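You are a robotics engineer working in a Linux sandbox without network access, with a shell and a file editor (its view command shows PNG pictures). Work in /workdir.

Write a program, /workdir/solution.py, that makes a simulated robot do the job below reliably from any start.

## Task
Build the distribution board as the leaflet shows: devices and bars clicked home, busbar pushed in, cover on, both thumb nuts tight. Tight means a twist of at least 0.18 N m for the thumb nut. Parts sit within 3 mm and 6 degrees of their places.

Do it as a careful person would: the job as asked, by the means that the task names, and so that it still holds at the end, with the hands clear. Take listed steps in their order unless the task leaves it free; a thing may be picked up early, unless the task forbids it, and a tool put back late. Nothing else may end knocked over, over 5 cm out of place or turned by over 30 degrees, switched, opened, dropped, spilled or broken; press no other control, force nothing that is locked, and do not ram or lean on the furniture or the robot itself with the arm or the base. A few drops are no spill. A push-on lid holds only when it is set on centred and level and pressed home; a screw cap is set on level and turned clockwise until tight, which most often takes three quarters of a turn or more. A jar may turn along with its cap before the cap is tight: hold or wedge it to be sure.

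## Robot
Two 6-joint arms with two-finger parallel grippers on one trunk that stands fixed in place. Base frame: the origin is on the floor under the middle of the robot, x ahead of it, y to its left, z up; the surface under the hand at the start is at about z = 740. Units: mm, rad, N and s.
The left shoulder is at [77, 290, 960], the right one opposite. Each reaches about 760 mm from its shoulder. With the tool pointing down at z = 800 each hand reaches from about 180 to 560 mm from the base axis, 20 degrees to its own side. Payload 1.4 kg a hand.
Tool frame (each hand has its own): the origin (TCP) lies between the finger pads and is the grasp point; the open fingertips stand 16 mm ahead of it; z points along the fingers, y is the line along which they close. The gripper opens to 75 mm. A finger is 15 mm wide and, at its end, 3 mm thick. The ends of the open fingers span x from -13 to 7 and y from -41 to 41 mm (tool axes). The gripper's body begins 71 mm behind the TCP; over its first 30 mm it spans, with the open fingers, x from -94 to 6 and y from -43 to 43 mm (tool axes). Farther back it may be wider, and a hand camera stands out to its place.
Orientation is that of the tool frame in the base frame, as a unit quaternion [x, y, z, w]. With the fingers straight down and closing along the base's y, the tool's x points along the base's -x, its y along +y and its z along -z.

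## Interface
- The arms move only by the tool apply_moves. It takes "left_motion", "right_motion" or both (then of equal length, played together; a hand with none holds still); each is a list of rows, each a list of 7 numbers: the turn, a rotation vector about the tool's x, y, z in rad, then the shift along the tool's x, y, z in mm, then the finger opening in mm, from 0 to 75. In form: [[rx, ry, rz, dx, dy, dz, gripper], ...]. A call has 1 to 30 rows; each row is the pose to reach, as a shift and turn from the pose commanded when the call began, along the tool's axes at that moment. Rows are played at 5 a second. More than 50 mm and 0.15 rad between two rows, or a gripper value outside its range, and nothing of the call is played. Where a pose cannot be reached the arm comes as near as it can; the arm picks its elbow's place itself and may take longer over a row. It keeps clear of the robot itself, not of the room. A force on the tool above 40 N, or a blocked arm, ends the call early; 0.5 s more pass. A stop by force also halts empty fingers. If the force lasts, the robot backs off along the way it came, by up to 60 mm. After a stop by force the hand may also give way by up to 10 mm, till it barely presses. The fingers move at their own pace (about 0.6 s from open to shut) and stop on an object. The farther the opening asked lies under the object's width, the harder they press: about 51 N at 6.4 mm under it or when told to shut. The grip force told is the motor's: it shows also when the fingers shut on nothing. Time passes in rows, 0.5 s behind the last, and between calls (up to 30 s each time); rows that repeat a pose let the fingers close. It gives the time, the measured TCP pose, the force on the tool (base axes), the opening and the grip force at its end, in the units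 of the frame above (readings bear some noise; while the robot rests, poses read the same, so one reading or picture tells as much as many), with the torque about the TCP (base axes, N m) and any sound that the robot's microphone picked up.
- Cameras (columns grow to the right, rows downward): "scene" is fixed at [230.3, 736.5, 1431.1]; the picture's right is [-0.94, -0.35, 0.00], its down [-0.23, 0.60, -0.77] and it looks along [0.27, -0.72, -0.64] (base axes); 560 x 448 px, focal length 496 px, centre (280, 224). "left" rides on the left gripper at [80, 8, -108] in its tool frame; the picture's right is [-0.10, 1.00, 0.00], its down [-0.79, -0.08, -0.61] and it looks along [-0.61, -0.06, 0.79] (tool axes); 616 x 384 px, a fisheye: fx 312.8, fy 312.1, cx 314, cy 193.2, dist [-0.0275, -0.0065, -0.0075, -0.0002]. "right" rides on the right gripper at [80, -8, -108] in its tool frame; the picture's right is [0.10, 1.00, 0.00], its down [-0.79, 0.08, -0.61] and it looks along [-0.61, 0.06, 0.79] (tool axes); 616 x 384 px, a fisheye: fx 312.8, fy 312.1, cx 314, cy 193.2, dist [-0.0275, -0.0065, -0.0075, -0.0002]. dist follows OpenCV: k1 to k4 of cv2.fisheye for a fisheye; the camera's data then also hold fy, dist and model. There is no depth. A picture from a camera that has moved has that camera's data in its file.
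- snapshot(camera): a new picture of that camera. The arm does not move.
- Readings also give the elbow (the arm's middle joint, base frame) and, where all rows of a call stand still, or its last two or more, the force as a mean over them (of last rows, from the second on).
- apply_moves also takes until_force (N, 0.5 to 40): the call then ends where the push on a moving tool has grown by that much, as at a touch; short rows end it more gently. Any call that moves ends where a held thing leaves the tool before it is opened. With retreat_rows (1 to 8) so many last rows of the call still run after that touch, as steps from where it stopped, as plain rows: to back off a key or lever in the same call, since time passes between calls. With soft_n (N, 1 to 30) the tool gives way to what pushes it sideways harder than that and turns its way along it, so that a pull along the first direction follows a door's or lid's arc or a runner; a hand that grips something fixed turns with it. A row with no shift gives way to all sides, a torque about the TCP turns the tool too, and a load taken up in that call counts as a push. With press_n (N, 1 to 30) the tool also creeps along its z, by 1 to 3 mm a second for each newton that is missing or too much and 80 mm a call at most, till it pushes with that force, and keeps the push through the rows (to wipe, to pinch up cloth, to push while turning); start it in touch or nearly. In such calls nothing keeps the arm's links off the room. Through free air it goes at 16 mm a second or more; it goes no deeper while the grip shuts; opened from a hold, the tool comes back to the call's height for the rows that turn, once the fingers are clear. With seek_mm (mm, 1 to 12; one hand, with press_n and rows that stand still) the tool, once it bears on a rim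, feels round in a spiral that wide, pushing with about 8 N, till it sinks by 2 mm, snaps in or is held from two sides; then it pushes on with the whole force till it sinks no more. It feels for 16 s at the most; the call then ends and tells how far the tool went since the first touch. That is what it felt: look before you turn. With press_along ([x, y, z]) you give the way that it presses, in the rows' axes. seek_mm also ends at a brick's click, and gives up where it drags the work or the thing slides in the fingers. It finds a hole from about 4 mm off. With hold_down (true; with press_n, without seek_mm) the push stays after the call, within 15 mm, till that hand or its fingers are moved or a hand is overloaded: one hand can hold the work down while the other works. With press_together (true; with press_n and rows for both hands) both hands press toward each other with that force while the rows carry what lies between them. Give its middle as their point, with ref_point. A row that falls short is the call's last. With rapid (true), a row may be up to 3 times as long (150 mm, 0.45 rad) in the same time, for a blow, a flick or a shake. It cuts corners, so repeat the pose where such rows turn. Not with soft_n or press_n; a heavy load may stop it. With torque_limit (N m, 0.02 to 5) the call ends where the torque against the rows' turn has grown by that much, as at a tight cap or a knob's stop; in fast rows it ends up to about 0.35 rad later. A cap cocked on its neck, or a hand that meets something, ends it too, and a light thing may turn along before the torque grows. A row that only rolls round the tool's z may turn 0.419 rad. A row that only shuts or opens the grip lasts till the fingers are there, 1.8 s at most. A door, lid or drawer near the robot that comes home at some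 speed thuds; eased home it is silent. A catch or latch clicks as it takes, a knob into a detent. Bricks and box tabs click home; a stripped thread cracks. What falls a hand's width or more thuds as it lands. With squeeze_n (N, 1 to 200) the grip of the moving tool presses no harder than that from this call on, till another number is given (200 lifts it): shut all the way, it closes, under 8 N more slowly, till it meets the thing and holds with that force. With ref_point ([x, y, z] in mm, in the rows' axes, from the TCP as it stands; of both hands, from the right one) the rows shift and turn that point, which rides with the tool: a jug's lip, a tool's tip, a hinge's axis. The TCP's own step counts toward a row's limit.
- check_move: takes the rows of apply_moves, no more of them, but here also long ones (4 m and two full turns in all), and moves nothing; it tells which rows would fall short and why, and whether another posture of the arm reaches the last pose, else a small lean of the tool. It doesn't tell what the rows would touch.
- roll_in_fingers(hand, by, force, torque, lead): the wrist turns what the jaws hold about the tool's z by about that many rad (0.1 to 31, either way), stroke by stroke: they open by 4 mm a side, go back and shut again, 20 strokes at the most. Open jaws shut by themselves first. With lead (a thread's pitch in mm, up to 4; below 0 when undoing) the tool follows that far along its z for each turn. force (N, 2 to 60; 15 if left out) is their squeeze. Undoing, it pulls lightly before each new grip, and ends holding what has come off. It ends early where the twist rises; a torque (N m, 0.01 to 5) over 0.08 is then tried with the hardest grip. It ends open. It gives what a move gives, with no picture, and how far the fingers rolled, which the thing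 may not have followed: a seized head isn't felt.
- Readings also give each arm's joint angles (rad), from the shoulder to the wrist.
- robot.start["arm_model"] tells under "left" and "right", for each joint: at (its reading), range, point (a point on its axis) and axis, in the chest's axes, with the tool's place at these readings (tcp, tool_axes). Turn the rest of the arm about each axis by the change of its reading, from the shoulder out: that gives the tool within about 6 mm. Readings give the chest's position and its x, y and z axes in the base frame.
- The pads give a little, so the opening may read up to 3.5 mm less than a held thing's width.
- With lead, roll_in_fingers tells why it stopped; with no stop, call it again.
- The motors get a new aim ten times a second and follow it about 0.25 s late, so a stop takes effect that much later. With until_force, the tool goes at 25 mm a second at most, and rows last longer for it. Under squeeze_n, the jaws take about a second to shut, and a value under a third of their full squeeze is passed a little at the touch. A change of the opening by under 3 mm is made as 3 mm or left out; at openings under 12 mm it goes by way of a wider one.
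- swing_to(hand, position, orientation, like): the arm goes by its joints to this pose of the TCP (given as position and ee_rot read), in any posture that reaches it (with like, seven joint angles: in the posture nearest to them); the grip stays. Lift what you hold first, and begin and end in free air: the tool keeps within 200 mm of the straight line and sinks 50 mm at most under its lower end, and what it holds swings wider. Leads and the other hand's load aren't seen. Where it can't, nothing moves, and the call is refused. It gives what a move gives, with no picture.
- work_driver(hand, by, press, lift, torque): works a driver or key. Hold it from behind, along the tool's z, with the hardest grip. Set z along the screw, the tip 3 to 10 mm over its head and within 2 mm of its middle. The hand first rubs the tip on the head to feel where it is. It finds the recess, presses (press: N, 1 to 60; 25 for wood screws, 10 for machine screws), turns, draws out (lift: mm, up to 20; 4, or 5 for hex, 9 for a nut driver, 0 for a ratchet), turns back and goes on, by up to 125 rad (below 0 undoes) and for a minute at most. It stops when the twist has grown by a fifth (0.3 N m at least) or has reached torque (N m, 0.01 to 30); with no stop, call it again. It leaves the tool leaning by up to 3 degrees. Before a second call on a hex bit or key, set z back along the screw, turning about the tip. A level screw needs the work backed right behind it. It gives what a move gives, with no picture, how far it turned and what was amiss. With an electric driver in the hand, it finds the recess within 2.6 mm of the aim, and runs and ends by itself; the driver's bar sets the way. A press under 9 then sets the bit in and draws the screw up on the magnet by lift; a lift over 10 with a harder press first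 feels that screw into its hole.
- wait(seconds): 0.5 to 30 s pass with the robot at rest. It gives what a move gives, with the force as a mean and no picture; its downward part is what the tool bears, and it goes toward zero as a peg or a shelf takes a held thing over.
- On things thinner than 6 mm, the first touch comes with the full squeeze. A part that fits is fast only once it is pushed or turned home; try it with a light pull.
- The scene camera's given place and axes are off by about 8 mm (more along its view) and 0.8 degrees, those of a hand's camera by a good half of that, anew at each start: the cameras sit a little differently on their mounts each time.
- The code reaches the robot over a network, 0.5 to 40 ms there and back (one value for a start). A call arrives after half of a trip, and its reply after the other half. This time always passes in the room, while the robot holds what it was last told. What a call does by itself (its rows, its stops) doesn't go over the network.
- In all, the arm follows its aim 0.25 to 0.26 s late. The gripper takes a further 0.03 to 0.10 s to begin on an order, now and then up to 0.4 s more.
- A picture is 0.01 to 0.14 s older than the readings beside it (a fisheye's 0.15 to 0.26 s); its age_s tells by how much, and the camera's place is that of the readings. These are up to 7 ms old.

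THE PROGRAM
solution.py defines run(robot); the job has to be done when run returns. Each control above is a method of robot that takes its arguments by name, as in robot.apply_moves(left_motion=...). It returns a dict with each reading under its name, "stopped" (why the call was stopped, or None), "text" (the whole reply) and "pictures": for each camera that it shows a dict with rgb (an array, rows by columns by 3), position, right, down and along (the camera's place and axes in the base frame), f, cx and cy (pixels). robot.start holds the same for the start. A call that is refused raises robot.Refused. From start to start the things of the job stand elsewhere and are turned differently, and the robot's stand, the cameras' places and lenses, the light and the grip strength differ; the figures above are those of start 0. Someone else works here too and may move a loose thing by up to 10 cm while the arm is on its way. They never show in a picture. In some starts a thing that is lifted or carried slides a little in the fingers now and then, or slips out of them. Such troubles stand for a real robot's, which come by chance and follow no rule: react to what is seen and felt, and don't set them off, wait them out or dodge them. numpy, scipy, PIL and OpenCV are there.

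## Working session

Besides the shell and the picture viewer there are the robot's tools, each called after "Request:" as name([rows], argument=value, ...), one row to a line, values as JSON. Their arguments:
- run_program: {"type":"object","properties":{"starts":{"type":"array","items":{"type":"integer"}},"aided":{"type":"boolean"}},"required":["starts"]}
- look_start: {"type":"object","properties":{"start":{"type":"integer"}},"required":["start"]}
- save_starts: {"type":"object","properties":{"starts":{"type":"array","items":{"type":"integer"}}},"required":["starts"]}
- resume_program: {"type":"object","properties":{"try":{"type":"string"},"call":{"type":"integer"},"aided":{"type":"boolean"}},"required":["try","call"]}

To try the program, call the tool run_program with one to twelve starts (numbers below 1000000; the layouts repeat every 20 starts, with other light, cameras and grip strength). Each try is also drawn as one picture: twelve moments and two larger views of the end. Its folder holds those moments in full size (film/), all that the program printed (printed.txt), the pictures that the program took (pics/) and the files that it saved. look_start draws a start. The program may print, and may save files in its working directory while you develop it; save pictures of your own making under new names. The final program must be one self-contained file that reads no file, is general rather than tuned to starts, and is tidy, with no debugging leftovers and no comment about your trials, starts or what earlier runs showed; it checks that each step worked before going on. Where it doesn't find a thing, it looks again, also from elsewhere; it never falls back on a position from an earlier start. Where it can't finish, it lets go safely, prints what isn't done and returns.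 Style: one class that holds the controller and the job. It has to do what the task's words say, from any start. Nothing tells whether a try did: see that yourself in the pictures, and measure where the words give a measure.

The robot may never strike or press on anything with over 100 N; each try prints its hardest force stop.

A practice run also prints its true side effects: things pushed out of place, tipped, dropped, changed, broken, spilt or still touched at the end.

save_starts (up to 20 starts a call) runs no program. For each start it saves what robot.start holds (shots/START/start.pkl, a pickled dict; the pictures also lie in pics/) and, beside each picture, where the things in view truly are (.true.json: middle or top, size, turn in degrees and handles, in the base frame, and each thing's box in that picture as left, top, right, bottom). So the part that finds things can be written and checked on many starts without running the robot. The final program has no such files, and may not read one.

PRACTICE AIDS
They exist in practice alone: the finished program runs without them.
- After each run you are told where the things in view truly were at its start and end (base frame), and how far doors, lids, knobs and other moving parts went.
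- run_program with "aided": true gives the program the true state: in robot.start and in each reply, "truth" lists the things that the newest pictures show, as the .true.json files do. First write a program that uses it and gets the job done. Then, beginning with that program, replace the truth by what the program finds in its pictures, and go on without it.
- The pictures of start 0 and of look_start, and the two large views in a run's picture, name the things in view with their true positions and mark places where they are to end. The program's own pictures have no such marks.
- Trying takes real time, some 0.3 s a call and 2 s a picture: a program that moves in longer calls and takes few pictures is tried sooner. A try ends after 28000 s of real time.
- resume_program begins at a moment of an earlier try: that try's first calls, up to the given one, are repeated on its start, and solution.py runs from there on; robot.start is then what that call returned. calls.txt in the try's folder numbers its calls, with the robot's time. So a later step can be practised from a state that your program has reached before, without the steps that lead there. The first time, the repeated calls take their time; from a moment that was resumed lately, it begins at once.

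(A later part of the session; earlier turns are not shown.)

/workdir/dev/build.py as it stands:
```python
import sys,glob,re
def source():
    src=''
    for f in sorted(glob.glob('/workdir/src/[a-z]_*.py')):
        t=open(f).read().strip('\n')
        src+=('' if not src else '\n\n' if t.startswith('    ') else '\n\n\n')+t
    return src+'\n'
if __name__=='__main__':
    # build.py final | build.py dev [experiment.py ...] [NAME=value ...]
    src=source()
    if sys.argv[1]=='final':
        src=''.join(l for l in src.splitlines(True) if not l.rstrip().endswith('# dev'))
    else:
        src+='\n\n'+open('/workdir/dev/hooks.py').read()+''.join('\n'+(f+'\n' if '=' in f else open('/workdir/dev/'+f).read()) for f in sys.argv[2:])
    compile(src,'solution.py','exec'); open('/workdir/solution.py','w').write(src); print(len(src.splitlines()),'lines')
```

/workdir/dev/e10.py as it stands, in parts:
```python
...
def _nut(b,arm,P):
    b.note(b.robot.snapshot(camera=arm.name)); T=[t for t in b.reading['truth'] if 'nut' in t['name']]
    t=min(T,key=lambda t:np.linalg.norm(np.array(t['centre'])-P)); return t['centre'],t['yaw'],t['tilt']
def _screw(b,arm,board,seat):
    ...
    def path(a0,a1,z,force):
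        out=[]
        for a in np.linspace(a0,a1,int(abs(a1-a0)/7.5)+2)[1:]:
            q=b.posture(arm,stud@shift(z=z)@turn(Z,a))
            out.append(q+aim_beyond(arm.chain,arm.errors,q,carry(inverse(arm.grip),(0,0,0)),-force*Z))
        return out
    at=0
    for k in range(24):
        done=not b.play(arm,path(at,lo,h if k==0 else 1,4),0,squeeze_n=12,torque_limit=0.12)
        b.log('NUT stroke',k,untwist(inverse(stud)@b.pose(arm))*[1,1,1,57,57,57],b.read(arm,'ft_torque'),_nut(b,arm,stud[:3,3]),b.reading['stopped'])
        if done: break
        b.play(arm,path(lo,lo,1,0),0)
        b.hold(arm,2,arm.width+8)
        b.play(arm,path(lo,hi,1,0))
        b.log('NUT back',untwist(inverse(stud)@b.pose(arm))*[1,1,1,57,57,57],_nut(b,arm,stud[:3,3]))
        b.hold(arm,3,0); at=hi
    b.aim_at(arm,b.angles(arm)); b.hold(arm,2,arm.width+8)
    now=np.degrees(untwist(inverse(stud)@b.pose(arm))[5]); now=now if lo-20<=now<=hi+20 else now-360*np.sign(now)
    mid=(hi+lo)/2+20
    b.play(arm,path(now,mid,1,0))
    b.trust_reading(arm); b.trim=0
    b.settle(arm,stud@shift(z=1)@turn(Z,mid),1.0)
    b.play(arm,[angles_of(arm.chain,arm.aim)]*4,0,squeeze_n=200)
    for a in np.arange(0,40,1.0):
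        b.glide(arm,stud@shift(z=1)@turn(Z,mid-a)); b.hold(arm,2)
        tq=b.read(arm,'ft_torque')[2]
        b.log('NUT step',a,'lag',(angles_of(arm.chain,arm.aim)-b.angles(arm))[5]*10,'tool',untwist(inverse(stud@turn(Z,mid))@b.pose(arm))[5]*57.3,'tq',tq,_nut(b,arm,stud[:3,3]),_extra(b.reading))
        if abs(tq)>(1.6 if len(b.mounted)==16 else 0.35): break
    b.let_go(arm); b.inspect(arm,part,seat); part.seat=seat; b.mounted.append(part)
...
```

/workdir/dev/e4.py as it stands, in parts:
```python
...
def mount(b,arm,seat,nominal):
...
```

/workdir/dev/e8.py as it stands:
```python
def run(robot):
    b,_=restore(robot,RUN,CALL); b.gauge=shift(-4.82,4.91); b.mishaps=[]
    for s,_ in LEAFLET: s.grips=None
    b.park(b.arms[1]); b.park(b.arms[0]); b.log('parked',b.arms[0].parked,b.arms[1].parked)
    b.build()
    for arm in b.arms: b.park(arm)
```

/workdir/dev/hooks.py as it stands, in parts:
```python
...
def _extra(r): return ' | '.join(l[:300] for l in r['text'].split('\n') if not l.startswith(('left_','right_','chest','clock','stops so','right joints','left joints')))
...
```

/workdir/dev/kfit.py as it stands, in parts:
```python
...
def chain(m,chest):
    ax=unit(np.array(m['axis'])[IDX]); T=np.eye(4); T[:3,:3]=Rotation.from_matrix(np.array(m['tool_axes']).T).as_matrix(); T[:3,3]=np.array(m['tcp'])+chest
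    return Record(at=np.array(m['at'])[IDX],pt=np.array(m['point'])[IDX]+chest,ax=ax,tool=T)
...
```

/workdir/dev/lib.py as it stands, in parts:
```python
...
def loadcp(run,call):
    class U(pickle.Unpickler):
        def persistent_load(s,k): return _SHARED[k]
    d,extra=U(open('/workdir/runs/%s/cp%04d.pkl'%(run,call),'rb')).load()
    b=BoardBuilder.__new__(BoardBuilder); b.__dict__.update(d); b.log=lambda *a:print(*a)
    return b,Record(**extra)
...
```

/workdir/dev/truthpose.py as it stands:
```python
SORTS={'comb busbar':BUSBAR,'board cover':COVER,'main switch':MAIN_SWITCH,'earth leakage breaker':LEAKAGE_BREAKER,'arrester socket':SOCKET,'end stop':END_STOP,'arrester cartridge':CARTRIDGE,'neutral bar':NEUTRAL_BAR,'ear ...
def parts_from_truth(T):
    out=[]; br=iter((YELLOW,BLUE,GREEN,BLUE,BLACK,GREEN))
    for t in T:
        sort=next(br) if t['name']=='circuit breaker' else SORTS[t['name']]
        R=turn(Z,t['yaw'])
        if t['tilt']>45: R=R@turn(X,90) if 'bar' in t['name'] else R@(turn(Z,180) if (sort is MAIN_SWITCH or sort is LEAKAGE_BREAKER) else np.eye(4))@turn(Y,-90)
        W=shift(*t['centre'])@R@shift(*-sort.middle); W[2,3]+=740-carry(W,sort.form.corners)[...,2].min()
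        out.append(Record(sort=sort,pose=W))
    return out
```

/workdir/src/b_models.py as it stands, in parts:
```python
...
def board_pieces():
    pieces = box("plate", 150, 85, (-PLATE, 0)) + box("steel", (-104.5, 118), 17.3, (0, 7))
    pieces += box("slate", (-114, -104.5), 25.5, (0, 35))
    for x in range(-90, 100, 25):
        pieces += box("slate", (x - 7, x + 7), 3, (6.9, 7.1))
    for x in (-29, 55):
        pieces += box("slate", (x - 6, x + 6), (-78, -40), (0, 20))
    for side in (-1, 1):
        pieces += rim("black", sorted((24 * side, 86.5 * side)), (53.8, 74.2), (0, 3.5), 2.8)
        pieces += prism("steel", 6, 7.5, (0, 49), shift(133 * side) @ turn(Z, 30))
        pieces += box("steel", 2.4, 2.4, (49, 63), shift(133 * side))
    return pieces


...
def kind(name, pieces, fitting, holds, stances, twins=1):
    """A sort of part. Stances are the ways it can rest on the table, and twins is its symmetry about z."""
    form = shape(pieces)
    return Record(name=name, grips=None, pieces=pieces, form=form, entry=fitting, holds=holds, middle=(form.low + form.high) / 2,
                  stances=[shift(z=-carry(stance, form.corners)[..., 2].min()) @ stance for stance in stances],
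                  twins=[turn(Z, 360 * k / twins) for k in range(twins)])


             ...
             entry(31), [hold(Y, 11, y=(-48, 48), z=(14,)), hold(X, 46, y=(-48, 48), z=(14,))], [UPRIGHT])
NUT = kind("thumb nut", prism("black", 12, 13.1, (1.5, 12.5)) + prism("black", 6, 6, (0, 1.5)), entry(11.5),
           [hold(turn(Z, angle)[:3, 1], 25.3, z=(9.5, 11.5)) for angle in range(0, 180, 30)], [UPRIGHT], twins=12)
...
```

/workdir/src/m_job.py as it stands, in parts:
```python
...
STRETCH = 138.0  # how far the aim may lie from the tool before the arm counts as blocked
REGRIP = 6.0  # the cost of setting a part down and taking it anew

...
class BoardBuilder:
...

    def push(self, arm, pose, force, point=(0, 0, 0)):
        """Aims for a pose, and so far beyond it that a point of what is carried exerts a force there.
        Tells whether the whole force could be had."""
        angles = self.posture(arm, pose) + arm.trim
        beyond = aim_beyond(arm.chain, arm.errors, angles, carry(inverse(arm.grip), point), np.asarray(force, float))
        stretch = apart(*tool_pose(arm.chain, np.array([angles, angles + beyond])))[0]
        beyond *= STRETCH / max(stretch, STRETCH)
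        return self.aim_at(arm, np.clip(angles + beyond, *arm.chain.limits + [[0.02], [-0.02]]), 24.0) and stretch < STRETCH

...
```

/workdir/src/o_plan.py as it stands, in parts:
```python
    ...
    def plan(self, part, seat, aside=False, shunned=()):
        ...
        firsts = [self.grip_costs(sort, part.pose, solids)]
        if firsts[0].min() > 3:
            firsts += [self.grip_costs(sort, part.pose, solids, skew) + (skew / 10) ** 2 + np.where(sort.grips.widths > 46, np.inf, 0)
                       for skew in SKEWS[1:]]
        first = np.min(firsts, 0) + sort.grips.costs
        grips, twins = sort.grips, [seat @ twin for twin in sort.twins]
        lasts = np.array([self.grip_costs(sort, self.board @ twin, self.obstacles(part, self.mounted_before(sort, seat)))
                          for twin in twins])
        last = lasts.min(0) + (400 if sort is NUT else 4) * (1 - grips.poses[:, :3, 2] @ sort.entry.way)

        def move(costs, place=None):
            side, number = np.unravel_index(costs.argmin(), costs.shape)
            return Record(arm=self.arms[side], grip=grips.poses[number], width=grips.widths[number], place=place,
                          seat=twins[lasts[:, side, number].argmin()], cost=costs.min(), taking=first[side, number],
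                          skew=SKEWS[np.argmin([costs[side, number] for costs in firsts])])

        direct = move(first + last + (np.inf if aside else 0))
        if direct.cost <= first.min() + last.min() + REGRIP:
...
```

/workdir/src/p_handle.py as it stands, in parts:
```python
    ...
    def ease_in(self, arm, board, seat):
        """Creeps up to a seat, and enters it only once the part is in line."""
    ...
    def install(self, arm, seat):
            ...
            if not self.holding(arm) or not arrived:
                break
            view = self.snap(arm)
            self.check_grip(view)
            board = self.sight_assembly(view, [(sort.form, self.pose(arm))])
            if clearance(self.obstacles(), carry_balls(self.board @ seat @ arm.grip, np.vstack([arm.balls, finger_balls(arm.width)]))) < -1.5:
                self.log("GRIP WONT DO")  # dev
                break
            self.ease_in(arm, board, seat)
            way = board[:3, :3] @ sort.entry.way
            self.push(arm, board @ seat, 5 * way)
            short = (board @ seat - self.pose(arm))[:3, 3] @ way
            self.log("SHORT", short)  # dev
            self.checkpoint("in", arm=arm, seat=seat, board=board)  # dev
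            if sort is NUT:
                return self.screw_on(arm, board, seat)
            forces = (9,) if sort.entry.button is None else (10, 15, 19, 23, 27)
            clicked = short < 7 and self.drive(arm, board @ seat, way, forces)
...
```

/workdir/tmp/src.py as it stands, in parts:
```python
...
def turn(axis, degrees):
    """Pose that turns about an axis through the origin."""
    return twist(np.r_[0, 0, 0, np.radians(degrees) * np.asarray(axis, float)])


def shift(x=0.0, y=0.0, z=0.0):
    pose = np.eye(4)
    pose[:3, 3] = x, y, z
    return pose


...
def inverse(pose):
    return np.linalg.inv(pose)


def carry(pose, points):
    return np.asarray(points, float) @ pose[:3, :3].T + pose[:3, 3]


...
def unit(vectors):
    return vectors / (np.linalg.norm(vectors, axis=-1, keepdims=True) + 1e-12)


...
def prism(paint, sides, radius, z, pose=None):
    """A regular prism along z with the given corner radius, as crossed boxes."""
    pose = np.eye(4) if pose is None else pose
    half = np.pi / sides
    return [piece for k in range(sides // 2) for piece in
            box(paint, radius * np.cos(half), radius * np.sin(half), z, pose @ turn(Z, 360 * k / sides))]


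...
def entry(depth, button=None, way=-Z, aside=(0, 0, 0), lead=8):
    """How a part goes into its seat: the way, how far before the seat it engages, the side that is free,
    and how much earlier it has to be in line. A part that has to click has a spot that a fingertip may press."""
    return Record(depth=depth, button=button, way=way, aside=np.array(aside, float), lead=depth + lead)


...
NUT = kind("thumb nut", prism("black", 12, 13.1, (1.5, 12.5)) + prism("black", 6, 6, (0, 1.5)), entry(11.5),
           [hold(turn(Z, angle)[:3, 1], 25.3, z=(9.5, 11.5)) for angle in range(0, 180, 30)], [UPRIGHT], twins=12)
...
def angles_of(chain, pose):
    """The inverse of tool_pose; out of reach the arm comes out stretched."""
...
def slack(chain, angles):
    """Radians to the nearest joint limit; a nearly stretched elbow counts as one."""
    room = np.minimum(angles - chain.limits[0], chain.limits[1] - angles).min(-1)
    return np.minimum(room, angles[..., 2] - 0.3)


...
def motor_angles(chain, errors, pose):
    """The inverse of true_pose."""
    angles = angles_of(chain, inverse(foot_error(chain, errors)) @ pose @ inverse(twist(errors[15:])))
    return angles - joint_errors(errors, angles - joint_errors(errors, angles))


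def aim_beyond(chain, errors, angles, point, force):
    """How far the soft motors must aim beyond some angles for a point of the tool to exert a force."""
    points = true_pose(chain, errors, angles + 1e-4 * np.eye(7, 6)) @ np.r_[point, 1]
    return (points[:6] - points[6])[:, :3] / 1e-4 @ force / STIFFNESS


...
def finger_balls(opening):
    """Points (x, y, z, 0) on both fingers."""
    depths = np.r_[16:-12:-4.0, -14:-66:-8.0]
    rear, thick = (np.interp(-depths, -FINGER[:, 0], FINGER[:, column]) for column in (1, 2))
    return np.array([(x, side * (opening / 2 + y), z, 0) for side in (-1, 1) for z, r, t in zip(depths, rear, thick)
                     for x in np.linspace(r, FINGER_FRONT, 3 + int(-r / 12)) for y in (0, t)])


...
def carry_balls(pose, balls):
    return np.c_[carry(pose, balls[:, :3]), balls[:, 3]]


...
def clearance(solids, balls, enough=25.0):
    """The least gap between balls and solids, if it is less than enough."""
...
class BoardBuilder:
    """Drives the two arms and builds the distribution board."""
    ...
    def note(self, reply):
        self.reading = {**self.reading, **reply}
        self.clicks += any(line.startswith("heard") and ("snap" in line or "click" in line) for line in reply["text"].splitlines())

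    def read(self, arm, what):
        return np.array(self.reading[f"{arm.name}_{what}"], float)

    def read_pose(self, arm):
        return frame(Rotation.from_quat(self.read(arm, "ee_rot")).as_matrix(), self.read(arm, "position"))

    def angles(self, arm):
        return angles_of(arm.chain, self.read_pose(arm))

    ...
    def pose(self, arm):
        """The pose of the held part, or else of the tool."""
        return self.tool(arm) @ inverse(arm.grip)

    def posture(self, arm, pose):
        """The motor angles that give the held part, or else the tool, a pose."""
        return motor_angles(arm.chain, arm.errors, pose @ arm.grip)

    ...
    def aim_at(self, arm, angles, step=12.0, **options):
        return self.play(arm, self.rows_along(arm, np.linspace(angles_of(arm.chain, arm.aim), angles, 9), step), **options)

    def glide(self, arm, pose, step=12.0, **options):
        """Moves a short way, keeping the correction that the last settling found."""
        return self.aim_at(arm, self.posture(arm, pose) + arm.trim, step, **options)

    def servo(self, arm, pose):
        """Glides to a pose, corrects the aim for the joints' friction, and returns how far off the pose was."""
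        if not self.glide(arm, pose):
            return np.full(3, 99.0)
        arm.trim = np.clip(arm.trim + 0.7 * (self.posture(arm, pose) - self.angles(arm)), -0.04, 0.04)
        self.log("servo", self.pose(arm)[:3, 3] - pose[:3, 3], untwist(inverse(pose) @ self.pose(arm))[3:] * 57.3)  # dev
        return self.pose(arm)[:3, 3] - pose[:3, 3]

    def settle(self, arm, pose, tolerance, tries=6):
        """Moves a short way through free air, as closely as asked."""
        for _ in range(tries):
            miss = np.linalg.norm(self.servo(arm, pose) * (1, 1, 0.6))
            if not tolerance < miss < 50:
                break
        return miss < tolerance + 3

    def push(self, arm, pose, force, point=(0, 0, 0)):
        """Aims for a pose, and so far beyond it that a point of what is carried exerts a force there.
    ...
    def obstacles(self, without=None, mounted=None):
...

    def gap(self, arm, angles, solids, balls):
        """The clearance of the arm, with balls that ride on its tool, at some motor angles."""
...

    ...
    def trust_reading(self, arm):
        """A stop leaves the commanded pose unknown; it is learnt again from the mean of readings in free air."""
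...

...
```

```bash
cd /workdir && ls runs/023_start0/cp* | tr '\n' ' ' && cat > tmp/t.py <<'E'
exec(open('/workdir/dev/lib.py').read())
import glob
for f in sorted(glob.glob('runs/023_start0/cp*')):
    b,e=loadcp('023_start0',int(f[-8:-4]))
    if hasattr(e,'seat'): break
arm=e.arm; stud=e.board@e.seat@shift(z=1); solids=b.obstacles()
print(arm.grip)
for a in range(180,-181,-15):
    tool=stud@turn(Z,a)@arm.grip; q=motor_angles(arm.chain,arm.errors,tool)
    print(a,'slack %.2f'%slack(arm.chain,q),q[[2,5]],[round(clearance(solids,carry_balls(shift(z=h)@tool,finger_balls(arm.width+s)),8),1) for h in (0,3) for s in (0,6,8)],round(b.gap(arm,q,solids,arm.balls),1))
E
python tmp/t.py
```

```text
runs/023_start0/cp1022.pkl runs/023_start0/cp1040.pkl runs/023_start0/cp1066.pkl runs/023_start0/cp1368.pkl runs/023_start0/cp1388.pkl runs/023_start0/cp1414.pkl [[ 1.    0.   -0.    2.64]
 [ 0.   -1.   -0.   -0.04]
 [-0.    0.   -1.   19.96]
 [ 0.    0.    0.    1.  ]]
180 slack 0.37 [0.67 1.48] [np.float64(5.8), np.float64(5.8), np.float64(5.8), 8, 8, np.float64(8.0)] 25.0
165 slack 0.32 [0.78 1.74] [np.float64(5.8), np.float64(4.9), np.float64(4.4), 8, np.float64(6.7), np.float64(6.0)] 25.0
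150 slack 0.05 [0.88 2.01] [np.float64(5.8), np.float64(4.9), np.float64(4.3), 8, np.float64(6.1), np.float64(5.4)] 25.0
135 slack -0.22 [0.96 2.28] [np.float64(5.8), np.float64(5.8), np.float64(5.5), 8, np.float64(7.1), np.float64(6.2)] 25.0
120 slack -0.50 [1.02 2.56] [np.float64(5.9), np.float64(5.9), np.float64(5.9), 8, 8, 8] 25.0
105 slack -0.79 [1.05 2.85] [np.float64(5.9), np.float64(5.9), np.float64(5.9), 8, 8, np.float64(7.1)] 25.0
90 slack -1.07 [1.06 3.13] [np.float64(5.9), np.float64(5.8), np.float64(5.8), 8, np.float64(7.9), np.float64(7.1)] 25.0
75 slack -0.80 [ 1.05 -2.86] [np.float64(5.8), np.float64(5.8), np.float64(5.8), 8, 8, 8] 25.0
60 slack -0.52 [ 1.01 -2.58] [np.float64(5.8), np.float64(5.8), np.float64(5.8), 8, 8, 8] 25.0
45 slack -0.24 [ 0.96 -2.3 ] [np.float64(5.8), np.float64(5.8), np.float64(5.8), 8, 8, 8] 25.0
30 slack 0.03 [ 0.88 -2.03] [np.float64(5.8), np.float64(5.8), np.float64(5.8), 8, 8, 8] 25.0
15 slack 0.30 [ 0.78 -1.76] [np.float64(5.8), np.float64(5.8), np.float64(5.8), 8, 8, 8] 25.0
0 slack 0.36 [ 0.66 -1.49] [np.float64(5.9), np.float64(5.8), np.float64(5.8), 8, 8, 8] 25.0
-15 slack 0.22 [ 0.52 -1.24] [np.float64(5.9), np.float64(5.8), np.float64(5.8), 8, 8, 8] 25.0
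-30 slack 0.05 [ 0.35 -0.99] [np.float64(5.9), np.float64(5.9), np.float64(5.9), 8, np.float64(7.9), np.float64(7.1)] 25.0
-45 slack -0.30 [-0.   -0.74] [np.float64(5.9), np.float64(5.9), np.float64(5.9), 8, 8, np.float64(7.2)] 25.0
-60 slack -0.30 [-0.   -0.49] [np.float64(6.0), np.float64(6.0), np.float64(6.0), 8, 8, 8] 25.0
-75 slack -0.30 [-0.   -0.25] [np.float64(6.0), np.float64(6.0), np.float64(5.5), 8, np.float64(7.2), np.float64(6.3)] 25.0
-90 slack -0.30 [-0.   -0.01] [np.float64(5.9), np.float64(4.9), np.float64(4.3), 8, np.float64(6.2), np.float64(5.4)] 25.0
-105 slack -0.30 [-0.    0.23] [np.float64(5.9), np.float64(5.0), np.float64(4.5), 8, np.float64(6.7), np.float64(6.1)] 25.0
-120 slack -0.30 [-0.    0.47] [np.float64(5.9), np.float64(5.6), np.float64(5.3), 8, np.float64(6.8), np.float64(6.4)] 25.0
-135 slack -0.23 [0.07 0.72] [np.float64(5.9), np.float64(5.8), np.float64(5.8), 8, 8, 8] 25.0
-150 slack 0.06 [0.36 0.97] [np.float64(5.9), np.float64(5.8), np.float64(5.8), 8, 8, 8] 25.0
-165 slack 0.23 [0.53 1.22] [np.float64(5.8), np.float64(5.8), np.float64(5.8), 8, 8, 8] 25.0
-180 slack 0.37 [0.67 1.48] [np.float64(5.8), np.float64(5.8), np.float64(5.8), 8, 8, np.float64(8.0)] 25.0
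```

```bash
cd /workdir && python - <<'E'
p='src/o_plan.py'; s=open(p).read()
old="""        last = lasts.min(0) + (400 if sort is NUT else 4) * (1 - grips.poses[:, :3, 2] @ sort.entry.way)
"""
new="""        last = lasts.min(0) + 4 * (1 - grips.poses[:, :3, 2] @ sort.entry.way)
        if sort is NUT:
            stroke = np.isfinite(lasts + np.roll(lasts, 1, 0)).sum(0)
            last += 45 / (stroke + 0.1) + np.linalg.norm((grips.poses @ np.r_[self.arms[0].chain.wrist, 1])[:, :2], axis=1) / 12
"""
assert old in s; s=s.replace(old,new); open(p,'w').write(s)
p='dev/e10.py'; s=open(p).read()
s=s.replace("squeeze_n=12,torque_limit=0.12)","squeeze_n=12)")
s=s.replace("""        if done: break
""","""        yaw=_nut(b,arm,stud[:3,3])[1]; b.log('NUT lag',(angles_of(arm.chain,arm.aim)-b.angles(arm))[5]*10,b.read(arm,'width'),b.read(arm,'grasp_force'))
        if k>2 and abs(yaw-last)<25: break
        last=yaw
""").replace("np.arange(0,40,1.0)","np.arange(0,80,1.0)")
open(p,'w').write(s)
E
python dev/build.py dev truthpose.py SURVEY_ONLY=False e6.py "RUN='018_start0'" CALL=1017 LIMIT=2300 e8.py e10.py
```

```text
1680 lines
```

Request:
resume_program(try="018_start0", call=1017, aided=true)

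```text
start 0: the program ran to its end; ended at 1691 s after 662 calls; force stops 0; side effects: none; picture: runs/024_start0/film.png
truly, at the start (base frame, mm): comb busbar middle [634.0, -9.0, 747.0], turned -99.0 degrees; board cover middle [593.0, -426.0, 751.0], turned 4.0 degrees; main switch middle [457.0, 382.0, 758.0], turned 11.0 degrees; earth leakage breaker middle [328.0, -39.0, 758.0], turned 179.0 degrees; circuit breaker middle [635.0, 300.0, 777.0], turned -114.0 degrees; circuit breaker middle [533.0, 124.0, 777.0], turned -89.0 degrees; circuit breaker middle [350.0, 192.0, 777.0], turned -97.0 degrees; circuit breaker middle [389.0, 286.0, 777.0], turned -90.0 degrees; circuit breaker middle [349.0, 122.0, 777.0], turned -84.0 degrees; circuit breaker middle [495.0, 176.0, 777.0], turned -61.0 degrees; arrester socket middle [341.0, -409.0, 749.0], turned 178.0 degrees; end stop middle [242.0, -192.0, 745.0], turned -166.0 degrees; arrester cartridge middle [332.0, -146.0, 747.0], turned -19.0 degrees; neutral bar middle [546.0, -283.0, 747.0], turned -140.0 degrees; earth bar middle [624.0, 142.0, 747.0], turned 73.0 degrees; thumb nut middle [386.0, -252.0, 746.0], turned -71.0 degrees
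truly, at the end (base frame, mm): comb busbar middle [448.0, -94.0, 776.0], turned -90.0 degrees; board cover middle [495.0, -80.0, 809.0], turned -90.0 degrees; main switch middle [495.0, 6.0, 788.0], turned -90.0 degrees; earth leakage breaker middle [495.0, -30.0, 788.0], turned -90.0 degrees; circuit breaker middle [495.0, -57.0, 788.0], turned -90.0 degrees; circuit breaker middle [495.0, -75.0, 788.0], turned -90.0 degrees; circuit breaker middle [495.0, -93.0, 788.0], turned -90.0 degrees; circuit breaker middle [495.0, -111.0, 788.0], turned -90.0 degrees; circuit breaker middle [495.0, -129.0, 788.0], turned -90.0 degrees; circuit breaker middle [495.0, -147.0, 788.0], turned -90.0 degrees; arrester socket middle [495.0, -165.0, 782.0], turned -90.0 degrees; end stop middle [495.0, -179.0, 768.0], turned -91.0 degrees; arrester cartridge middle [495.0, -166.0, 813.0], turned -91.0 degrees; thumb nut middle [413.0, 344.0, 752.0], turned 123.0 degrees; thumb nut middle [435.0, -295.0, 746.0], turned 53.0 degrees
```

```bash
cd /workdir && grep -E "NUT|SHORT|INSPECT|stopped|heard|PLAN| grip|LOST|refit" runs/024_start0/log.txt | sed -E 's/ +/ /g; s/\[ /[/g; s/\.0,/,/g; s/\.00//g' | cut -c1-200 | awk '/NUT step/{n++; if(n%20!=1) next} {print}'
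```

```text
1162.8 PLAN thumb nut right 18.94 w 25.30 lean 0 0 skew 0 at [382. -248. 746.] [280. -80. 740.] real 13 cpu 5
1169.7 refit thumb nut 0.55 50 [1.89 -5.32 -0.23] 3.82
1182.2 grip 0.45 34.50 [0.36 -0.04 -0.93 0.05 0.1 -0.03]
1186.9 PLAN thumb nut left 10.90 w 25.30 lean 15 15 skew 0 at [278. -82. 746.] seat real 42 cpu 9
1199.3 refit thumb nut 0.59 52.50 [1.56 -5.41 -0.34] 3.33
1208.7 grip 0.56 35.50 [0.28 0.05 -0.64 -0.01 1.4 -0.03]
1217.1 SHORT 8.34
1217.1 NUT range 110 -110 8.35 ([494, 53, 819.0], 128, 0)
1220.9 NUT stroke 0 [-1.53 -0.44 9.98 -0.48 0.15 -109.3 ] [0. 0.03 0.05] ([498, 54, 819.0], 18, 2) None
1220.9 NUT lag 0.02 23.8 13.0
1229.8 NUT back [0.18 -0.05 2.03 -0.11 0.12 109.33] ([413, 344, 752.0], 123, 90)
1239.8 NUT stroke 1 [0.05 0.22 -2.25 0.34 0.31 -108.84] [0. 0.15 0.07] ([413, 344, 752.0], 123, 90) None
1239.8 NUT lag 0.08 5.5 14.2
1248.9 NUT back [-1.36 0.09 1.8 -0.02 0.19 109.07] ([413, 344, 752.0], 123, 90)
1259.2 NUT stroke 2 [0.36 -0.55 -2.06 0.35 0.12 -108.75] [0.05 0.1 0.04] ([413, 344, 752.0], 123, 90) None
1259.2 NUT lag 0.10 5.5 11.5
1268.1 NUT back [-1.67 -0.05 2.14 0.26 0.47 109.04] ([413, 344, 752.0], 123, 90)
1278.1 NUT stroke 3 [0.11 -0.27 -2.35 0.31 0.32 -108.99] [0.04 0.05 0.05] ([413, 344, 752.0], 123, 90) None
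1278.1 NUT lag 0.05 5.5 10.5
1291.8 NUT step 0 lag 0 tool 0.16 tq 0 ([413, 344, 752.0], 123, 90) taken
1325.0 NUT step 20 lag 0.33 tool -17.97 tq 0.20 ([413, 344, 752.0], 123, 90) taken
1358.2 NUT step 40 lag 0.32 tool -38.08 tq 0.17 ([413, 344, 752.0], 123, 90) taken
1391.7 NUT step 60 lag 0.27 tool -58.45 tq 0.17 ([413, 344, 752.0], 123, 90) taken
1427.2 INSPECT thumb nut 0.11 52.50 [-4.67 0.55 3.08 0.03 -0.29 0.11]
1427.2 PLAN thumb nut right 15.41 w 25.30 lean 25 25 skew 0 at [642. -291. 746.] seat real 327 cpu 16
1437.8 refit thumb nut 0.60 51 [7.35 -4.35 -0.16] 1.72
1437.8 REPLAN inf 3.60
1437.8 PLAN thumb nut right 17.07 w 25.30 lean 30.01 30 skew 0 at [650. -295. 746.] seat real 336 cpu 19
1442.2 refit thumb nut 0.62 51 [0.29 -1.35 0.33] 3.09
1451.1 grip 0.57 39 [0.76 -0.08 -0.61 -0.01 1.2 -0.02]
1460.0 SHORT 8.75
1460.0 NUT range 85 -120 8.75 ([493, -214, 819.0], -19, 1)
1464.0 NUT stroke 0 [-0.99 -3.74 9.92 -0.19 -0.76 -119.14] [-0.06 0.01 0.05] ([497, -210, 819.0], -139, 1) None
1464.0 NUT lag 0.08 25.1 12.9
1472.3 NUT back [-1.28 2.63 2.92 0.49 0.1 84.6 ] ([413, 344, 752.0], 123, 90)
1484.9 NUT stroke 1 [-1.59 -9.08 -0.03 -1.17 -1.9 -119.54] [0. 0.04 0.02] ([503, -206, 814.0], 134, 79) None
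1484.9 NUT lag -0 14.2 8.6
1494.0 NUT back [1.03 0.6 1.98 -0.24 -0.18 84.49] ([413, 344, 752.0], 123, 90)
1502.8 NUT stroke 2 [3.12 -3.79 -1.28 -0. -1.33 -119.43] [-0.05 0.05 0.06] ([503, -226, 812.0], -11, 90) None
1502.8 NUT lag -0.02 18.8 9.4
1511.3 NUT back [0.61 -0.15 2.08 -0.28 0.02 84.25] ([413, 344, 752.0], 123, 90)
1520.7 NUT stroke 3 [-1.26 0.85 -1.37 -0.39 0.23 -118.92] [0.01 -0.12 0.05] ([435, -295, 746.0], 53, 180) None
1520.7 NUT lag 0.07 5.5 10.9
1529.3 NUT back [-0.33 -0.63 2.07 -0.06 0.02 84.55] ([413, 344, 752.0], 123, 90)
1539.1 NUT stroke 4 [-0.59 1.03 -1.5 -0.06 0.42 -118.92] [0.01 -0.13 0.04] ([435, -295, 746.0], 53, 180) None
1539.1 NUT lag 0.09 5.5 10.7
1552.4 NUT step 0 lag 0.02 tool -0.07 tq 0.03 ([435, -295, 746.0], 53, 180) taken
1585.5 NUT step 20 lag 0.29 tool -18.37 tq 0.16 ([435, -295, 746.0], 53, 180) taken
1618.7 NUT step 40 lag 0.24 tool -38.60 tq 0.11 ([435, -295, 746.0], 53, 180) taken
1651.9 NUT step 60 lag 0.24 tool -58.55 tq 0.17 ([435, -295, 746.0], 53, 180) taken
1687.7 INSPECT thumb nut 0.07 50 [-1.68 -2.74 2.87 0.49 -0.17 0.06]
```

View /workdir/runs/024_start0/film.png

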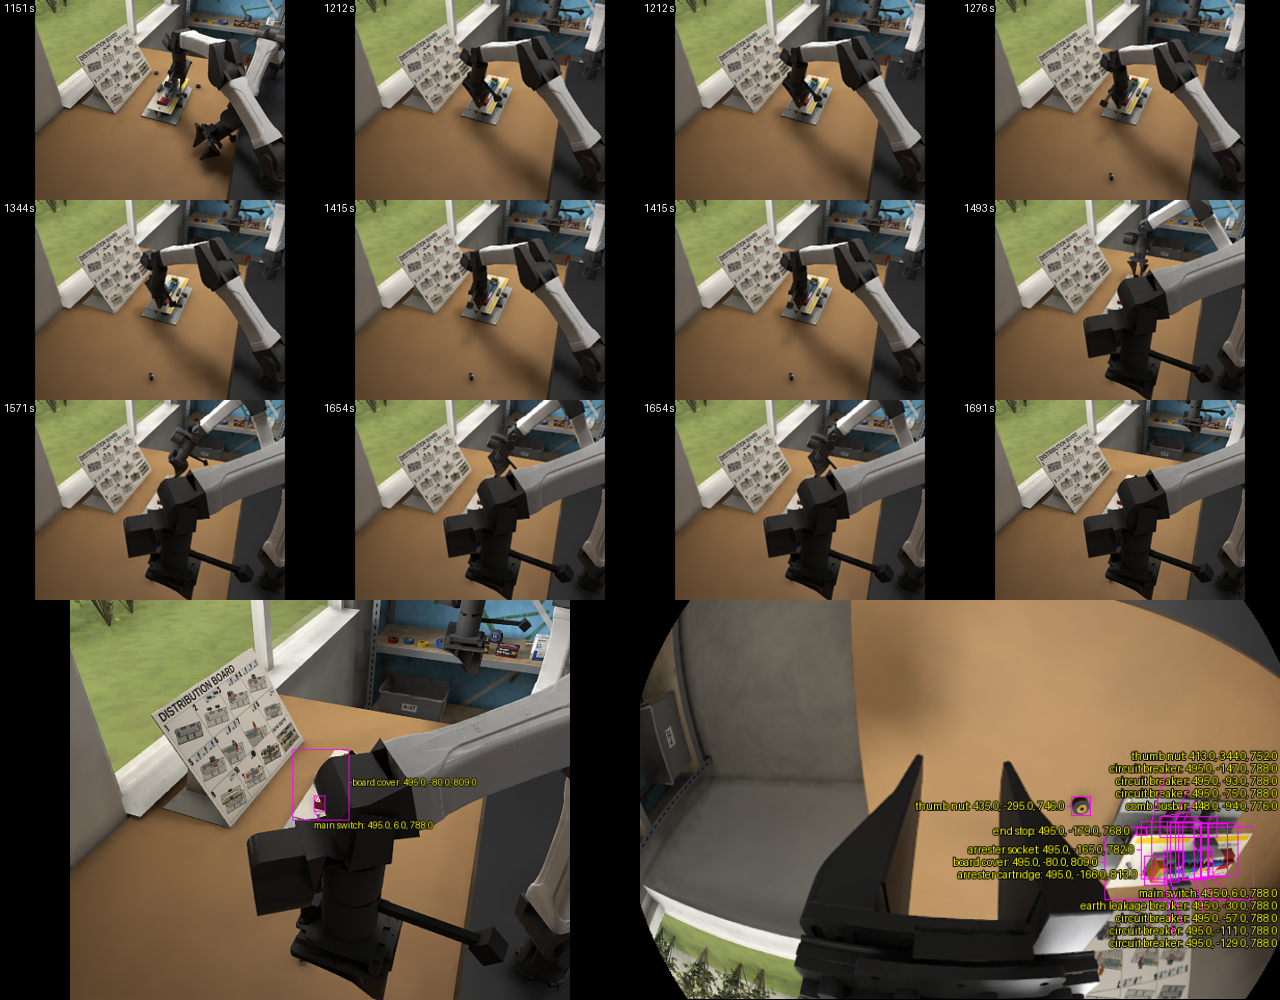

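```bash
cd /workdir && cat > dev/e11.py <<'E'
def _where(b,arm,stud): return (inverse(stud)@b.pose(arm))[:3,3]
def _touch(b,arm,stud,xy,force):
    b.glide(arm,stud@shift(*_where(b,arm,stud)[:2],18)); b.trust_reading(arm); b.trim=0
    b.settle(arm,stud@shift(*xy,17),1.0,tries=4); b.servo(arm,stud@shift(*xy,14)); b.servo(arm,stud@shift(*xy,11))
    b.push(arm,stud@shift(*xy,9),-force*Z)
    return _where(b,arm,stud)
def _own(b,arm,stud,centre,force,top):
    slip=3.0
    for k in range(40):
        target=centre+min(1.0+0.45*k,3.5)*np.array([np.cos(2.4*k),np.sin(2.4*k)])
        way=unit(target-_where(b,arm,stud)[:2])
        q=b.posture(arm,stud@shift(*(target+slip*way),top))+arm.trim
        b.aim_at(arm,q+aim_beyond(arm.chain,arm.errors,q,carry(inverse(arm.grip),(0,0,0)),-force*Z),6.0)
        there=_where(b,arm,stud); b.log('  chord',k,target,there,slip)
        slip=np.clip(slip+0.6*(target-there[:2])@way,0,18)
        if there[2]<top-3.5: return k
    return -1
def _screw2(b,arm,board,seat):
    stud=board@seat
    rng=np.random.default_rng(1)
    for trial in range(12):
        method=('own3','seek','own5')[trial%3]
        xy=3.0*np.array([np.cos(trial*2.4),np.sin(trial*2.4)])
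        p=_touch(b,arm,stud,xy,5 if method=='own5' else 3); t0=b.reading['clock']; before=_nut(b,arm,stud[:3,3])
        if method=='seek':
            r=b.robot.apply_moves(**{arm.name+'_motion':[[0,0,0,0,0,0,0]]*2},press_n=4,seek_mm=5,press_along=(-arm.aim[2,:3]).tolist()); b.note(r); res=_extra(r)
            arm.aim=b.read_pose(arm); arm.doubt=1.0
        else: res=_own(b,arm,stud,np.zeros(2),int(method[3]),p[2])
        t1=b.reading['clock']
        b.log('NUT',method,p,before,'->',_where(b,arm,stud),_nut(b,arm,stud[:3,3]),'%.0fs'%(t1-t0),res)
        if method=='seek':
            b.glide(arm,shift(z=25)@b.pose(arm)); b.glide(arm,shift(z=10)@b.pose(arm)); b.trust_reading(arm); b.glide(arm,shift(z=-10)@b.pose(arm)); b.trust_reading(arm)
    raise SystemExit
BoardBuilder.screw_on=_screw2
E
python dev/build.py dev truthpose.py SURVEY_ONLY=False e6.py "RUN='018_start0'" CALL=1017 LIMIT=2300 e8.py e10.py e11.py
```

```text
1715 lines
```

Request:
resume_program(try="018_start0", call=1017, aided=true)

```text
start 0: the program ran to its end; ended at 1606 s after 353 calls; force stops 0; side effects: db nut1 is still touched; picture: runs/025_start0/film.png
truly, at the start (base frame, mm): comb busbar middle [634.0, -9.0, 747.0], turned -99.0 degrees; board cover middle [593.0, -426.0, 751.0], turned 4.0 degrees; main switch middle [457.0, 382.0, 758.0], turned 11.0 degrees; earth leakage breaker middle [328.0, -39.0, 758.0], turned 179.0 degrees; circuit breaker middle [635.0, 300.0, 777.0], turned -114.0 degrees; circuit breaker middle [533.0, 124.0, 777.0], turned -89.0 degrees; circuit breaker middle [350.0, 192.0, 777.0], turned -97.0 degrees; circuit breaker middle [389.0, 286.0, 777.0], turned -90.0 degrees; circuit breaker middle [349.0, 122.0, 777.0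], turned -84.0 degrees; circuit breaker middle [495.0, 176.0, 777.0], turned -61.0 degrees; arrester socket middle [341.0, -409.0, 749.0], turned 178.0 degrees; end stop middle [242.0, -192.0, 745.0], turned -166.0 degrees; arrester cartridge middle [332.0, -146.0, 747.0], turned -19.0 degrees; neutral bar middle [546.0, -283.0, 747.0], turned -140.0 degrees; earth bar middle [624.0, 142.0, 747.0], turned 73.0 degrees; thumb nut middle [386.0, -252.0, 746.0], turned -71.0 degrees
truly, at the end (base frame, mm): comb busbar middle [448.0, -94.0, 776.0], turned -90.0 degrees; board cover middle [495.0, -81.0, 809.0], turned -91.0 degrees; main switch middle [495.0, 6.0, 788.0], turned -90.0 degrees; earth leakage breaker middle [495.0, -30.0, 788.0], turned -90.0 degrees; circuit breaker middle [495.0, -57.0, 788.0], turned -90.0 degrees; circuit breaker middle [495.0, -75.0, 788.0], turned -90.0 degrees; circuit breaker middle [495.0, -93.0, 788.0], turned -90.0 degrees; circuit breaker middle [495.0, -111.0, 788.0], turned -90.0 degrees; circuit breaker middle [495.0, -129.0, 788.0], turned -90.0 degrees; circuit breaker middle [495.0, -147.0, 788.0], turned -90.0 degrees; arrester socket middle [495.0, -165.0, 782.0], turned -90.0 degrees; arrester cartridge middle [495.0, -166.0, 813.0], turned -91.0 degrees; thumb nut middle [488.0, 56.0, 816.0], turned 127.0 degrees; thumb nut middle [647.0, -296.0, 746.0], turned -55.0 degrees; leaflet middle [787.0, -113.0, 873.0], turned -91.0 degrees
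```

```bash
cd /workdir && grep -E "NUT|SHORT|stopped|heard| grip|LOST" runs/025_start0/log.txt | sed -E 's/ +/ /g; s/\[ /[/g; s/\.0,/,/g; s/\.00//g' | cut -c1-260; grep chord runs/025_start0/log.txt | head -50 | sed -E 's/ +/ /g; s/\[ /[/g'
```

```text
1182.5 grip 0.43 36.50 [0.57 -0.05 -1. 0.02 0.24 0.01]
1208.6 grip 0.52 37.50 [-0.03 0.06 -0.51 -0.06 1.26 0.02]
1219.7 SHORT 7.85
1232.5 NUT own3 [3.93 0.13 9.65] ([490, 57, 819.0], 121, 1) -> [-1.85 -2.84 4.17] ([495, 52, 813.0], 124, 0) 6s 5
1254.0 NUT seek [-1.2 1.17 9.57] ([492, 51, 819.0], 125, 1) -> [-3.26 3.71 9.4 ] ([492, 51, 818.0], 126, 3) 17s the left tool went since the first touch: [0, -0.6, -0.2]
1310.5 NUT own5 [-0.5 -2.16 9.18] ([495, 55, 819.0], 125, 1) -> [-4.12 0.82 2.85] ([495, 52, 813.0], 126, 0) 47s 30
1328.5 NUT own3 [2.15 3.58 9.26] ([489, 55, 819.0], 126, 2) -> [-3.21 0.05 3.26] ([495, 52, 813.0], 126, 0) 12s 9
1338.2 NUT seek [-2.86 0.6 8.69] ([493, 51, 819.0], 126, 1) -> [-2.67 -2.33 3.8 ] ([495, 52, 813.0], 126, 0) 4s the left tool went since the first touch: [1.5, 0.3, -6.0] | stopped in row 2 (left hand): it sank and bears again, or is held from two sides; the c
1407.0 NUT own5 [4.64 -0.69 8.3 ] ([490, 57, 819.0], 127, 0) -> [5.95 1.2 6.09] ([487, 56, 816.0], 126, 5) 61s -1
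1429.3 NUT own3 [0.22 3.27 8.43] ([489, 52, 819.0], 127, 0) -> [-1.7 -2.94 2.9 ] ([495, 52, 813.0], 127, 0) 17s 12
1452.2 NUT seek [-0.11 -2.8 8.73] ([494, 54, 819.0], 127, 1) -> [-1.64 -1.61 8.49] ([495, 54, 819.0], 127, 1) 17s the left tool went since the first touch: [0.9, -0.2, 0.0]
1496.5 NUT own5 [3.95 1.28 8.89] ([488, 56, 819.0], 127, 1) -> [8.97 8.84 -2.55] ([481, 58, 807.0], 128, 7) 36s 22
1515.3 NUT own3 [-3.23 3.08 8.58] ([491, 50, 819.0], 127, 1) -> [-1.2 -3.72 5.06] ([495, 53, 815.0], 127, 2) 13s 10
1538.0 NUT seek [2.4 -1.19 8.67] ([493, 58, 819.0], 127, 1) -> [0.68 -0.84 8.95] ([493, 57, 819.0], 128, 2) 17s the left tool went since the first touch: [0.3, -0.5, -0.1]
1605.8 NUT own5 [1.71 3.29 8.36] ([488, 53, 819.0], 127, 1) -> [5.56 0.79 6.62] ([488, 56, 816.0], 127, 5) 58s -1
1227.2 chord 0 [1. 0.] [3.28 1.46 9.65] 3.00
1228.0 chord 1 [-1.07 0.98] [3.12 1.54 9.89] 4.41
1228.9 chord 2 [0.17 -1.89] [3.26 -1.7 9.75] 6.94
1230.0 chord 3 [1.43 1.87] [1.11 1.66 10.35] 8.24
1231.1 chord 4 [-2.76 -0.49] [-0.36 -1.53 9.58] 8.26
1232.5 chord 5 [2.74 -1.74] [-1.85 -2.84 4.17] 9.21
1264.3 chord 0 [1. 0.] [-1.1 -1.22 9.67] 3.00
1265.1 chord 1 [-1.07 0.98] [-1. -0.69 8.94] 4.32
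1266.0 chord 2 [0.17 -1.89] [0.89 -3.53 8.64] 5.32
1266.9 chord 3 [1.43 1.87] [-1.22 -0.79 9.14] 4.31
1267.8 chord 4 [-2.76 -0.49] [-1.07 -0.79 8.92] 6.06
1269.2 chord 5 [2.74 -1.74] [0.88 -3.87 9.36] 7.09
1270.5 chord 6 [-0.91 3.38] [-1.04 0.62 9.18] 7.86
1271.8 chord 7 [-1.61 -3.11] [0.86 -3.67 8.81] 9.45
1273.3 chord 8 [3.29 1.2 ] [-1.05 -0.43 9.39] 9.34
1274.7 chord 9 [-3.24 1.33] [-1.57 0.32 8.97] 11.38
1276.4 chord 10 [1.48 -3.17] [1.24 -3.92 9.08] 12.54
1277.9 chord 11 [1.05 3.34] [-1.16 2.31 9.49] 12.30
1279.6 chord 12 [-3.03 -1.76] [0.94 -2.08 8.77] 12.88
1281.3 chord 13 [3.42 -0.75] [1.05 -0.83 9.11] 13.70
1282.9 chord 14 [-2.01 2.86] [-2.12 3.17 8.82] 14.98
1284.6 chord 15 [-0.45 -3.47] [1.71 -4.94 8.96] 14.79
1286.3 chord 16 [2.67 2.26] [-0.83 0.37 9.34] 13.62
1287.8 chord 17 [-3.5 0.14] [-1.3 -0.24 9.07] 15.02
1289.8 chord 18 [2.48 -2.47] [4.13 -5.3 9.16] 16.31
1291.5 chord 19 [-0.16 3.5 ] [-2. 6.68 8.94] 14.60
1293.2 chord 20 [-2.24 -2.69] [0.24 1.39 8.7 ] 12.40
1294.5 chord 21 [3.47 0.47] [0.95 1.62 9.26] 14.88
1296.5 chord 22 [-2.87 2. ] [-2.4 4.63 9.11] 16.53
1298.2 chord 23 [0.77 -3.41] [2.48 -4.13 8.67] 16.65
1300.1 chord 24 [1.74 3.04] [-0.68 1.83 9.46] 15.88
1301.8 chord 25 [-3.33 -1.07] [-0.13 -3.24 8.8 ] 16.45
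1303.8 chord 26 [3.18 -1.46] [0.9 -1.15 9.52] 16.79
1305.5 chord 27 [-1.35 3.23] [-3.01 7.97 8.96] 17.91
1307.4 chord 28 [-1.18 -3.29] [1.63 -6.19 8.59] 14.92
1309.1 chord 29 [3.1 1.63] [-0.97 -1.22 9.51] 12.94
1310.5 chord 30 [-3.39 0.89] [-4.12 0.82 2.85] 15.07
1317.4 chord 0 [1. 0.] [3.62 1.56 8.73] 3.00
1318.3 chord 1 [-1.07 0.98] [1.9 3.69 8.72] 4.37
1319.2 chord 2 [0.17 -1.89] [3.43 0.79 8.77] 6.34
1320.4 chord 3 [1.43 1.87] [1.04 3.73 9.1 ] 8.45
1321.5 chord 4 [-2.76 -0.49] [1.26 0.3 8.77] 7.72
1322.6 chord 5 [2.74 -1.74] [1.88 -1.03 8.9 ] 9.68
1324.1 chord 6 [-0.91 3.38] [-2.06 5.51 8.59] 10.33
1325.6 chord 7 [-1.61 -3.11] [-0.05 -1.06 8.82] 8.88
1327.0 chord 8 [3.29 1.2 ] [-1.39 2.12 9.56] 10.05
1328.5 chord 9 [-3.24 1.33] [-3.21 0.05 3.26] 12.06
1346.8 chord 0 [1. 0.] [3.12 1.64 8.53] 3.00
1347.5 chord 1 [-1.07 0.98] [2.78 1.71 8.47] 4.06
1348.4 chord 2 [0.17 -1.89] [4.43 -1.02 8.18] 6.41
```

```bash
cd /workdir && cat > src/q_nuts.py <<'E'
    # ---- thumb nuts

    def find_stud(self, arm, seat):
        """Feels the held nut onto its stud; tells whether it sank.

        The camera errs mostly along its line of sight, so the height of a first touch also tells the error sideways."""
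        sight = inverse(seat)[:3, :3] @ (seat[:3, 3] + STUD_TOP * Z - (self.tool(arm) @ arm.mount)[:3, 3])
        slant = sight[:2] / sight[2]

        def place():
            return (inverse(seat) @ self.pose(arm))[:3, 3]

        def touch(spot, height):
            self.settle(arm, seat @ shift(*spot, height + 6), 0.9, tries=5)
            self.servo(arm, seat @ shift(*spot, height + 2))
            self.push(arm, seat @ shift(*spot, height - 3), -2 * Z)
            return place()[2]

        top = touch(2.5 * unit(slant)[::-1] * (1, -1), STUD_TOP)
        centre = slant * (top + FLEX - STUD_TOP)
        self.log("NUT top", top, centre)  # dev
        for attempt in range(4 if abs(top - STUD_TOP) < 8 else 0):
            self.glide(arm, seat @ shift(*place()[:2], top + 7))
            touch(centre, top)
            drag = 1.0
            for count in range(10 + 5 * attempt):
                miss = place() - (*centre, top)
                self.log("  chord", count, miss, drag)  # dev
                if miss[2] < -1.8 or np.linalg.norm(miss[:2]) > 5.5:
                    break
                spot = centre + min(1.2 + 0.25 * count, 3.5) * np.array([np.cos(2.4 * count), np.sin(2.4 * count)])
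                way = unit(spot - place()[:2])
                self.push(arm, seat @ shift(*spot, top), seat[:3, :3] @ np.r_[drag * way, -2.5], step=6.0)
                drag = np.clip(drag + 0.25 * (spot - place()[:2]) @ way, 0, 4.5)
            self.push(arm, seat @ shift(*place()[:2], top - 6), -4 * Z)
            if 4.5 < top - place()[2] < 9:
                self.push(arm, self.pose(arm), -Z)
                return True
        return False
E
python - <<'E'
p='/workdir/src/m_job.py'; s=open(p).read()
s=s.replace("def push(self, arm, pose, force, point=(0, 0, 0)):","def push(self, arm, pose, force, point=(0, 0, 0), step=24.0):").replace("[[0.02], [-0.02]]), 24.0) and","[[0.02], [-0.02]]), step) and")
s=s.replace("REGRIP = 6.0","FLEX = 0.8  # how far the arm bends, unseen by its readings, under a light touch\nREGRIP = 6.0")
open(p,'w').write(s)
p='/workdir/src/b_models.py'; s=open(p).read()
s=s.replace('(49, 63), shift(133','(49, 65), shift(133').replace('prism("black", 6, 6, (0, 1.5)), entry(11.5),','prism("brass", 6, 6, (0, 1.5)), entry(STUD_TOP),')
s=s.replace('NUT = kind(','STUD_TOP, THREAD = 13.5, 7.0  # above the cover: the end of a stud, and where a nut begins to turn on it\nNUT = kind(')
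open(p,'w').write(s)
p='/workdir/src/p_handle.py'; s=open(p).read()
old="""            if sort is NUT:
                return self.screw_on(arm, board, seat)
"""
s=s.replace(old,"")
s=s.replace("""            self.ease_in(arm, board, seat)
""","""            if sort is NUT:
                return self.screw_on(arm, board, seat)
            self.ease_in(arm, board, seat)
""")
open(p,'w').write(s)
E
cat > dev/e11.py <<'E'
def _screw2(b,arm,board,seat):
    stud=board@seat; g0=arm.grip.copy()
    rng=np.random.default_rng(1)
    for trial in range(10):
        ray=unit(carry(inverse(g0),(0,0,0))-arm.mount[:3,3])
        e=ray*rng.uniform(-5,2)*(trial>0)*SIGN+rng.normal(0,0.4,3)*(trial>0)
        arm.grip=g0@shift(*e); t0=b.reading['clock']
        ok=b.find_stud(arm,stud)
        b.log('NUT',trial,e,ok,(inverse(stud)@b.pose(arm))[:3,3],_nut(b,arm,stud[:3,3]),'%.0fs'%(b.reading['clock']-t0))
        if trial<9: b.glide(arm,shift(z=18)@b.pose(arm))
    arm.grip=inverse(stud@shift(z=THREAD))@b.tool(arm)
    _screw(b,arm,board,seat)
    if len(b.mounted)==16: BoardBuilder.screw_on=_screw3
def _screw3(b,arm,board,seat):
    stud=board@seat; ok=b.find_stud(arm,stud); b.log('NUT',ok,(inverse(stud)@b.pose(arm))[:3,3],_nut(b,arm,stud[:3,3]))
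    arm.grip=inverse(stud@shift(z=THREAD))@b.tool(arm)
    _screw(b,arm,board,seat)
SIGN=1
BoardBuilder.screw_on=_screw2
E
python dev/build.py dev truthpose.py SURVEY_ONLY=False e6.py "RUN='018_start0'" CALL=1017 LIMIT=2500 e8.py e10.py e11.py
```

```text
1742 lines
```

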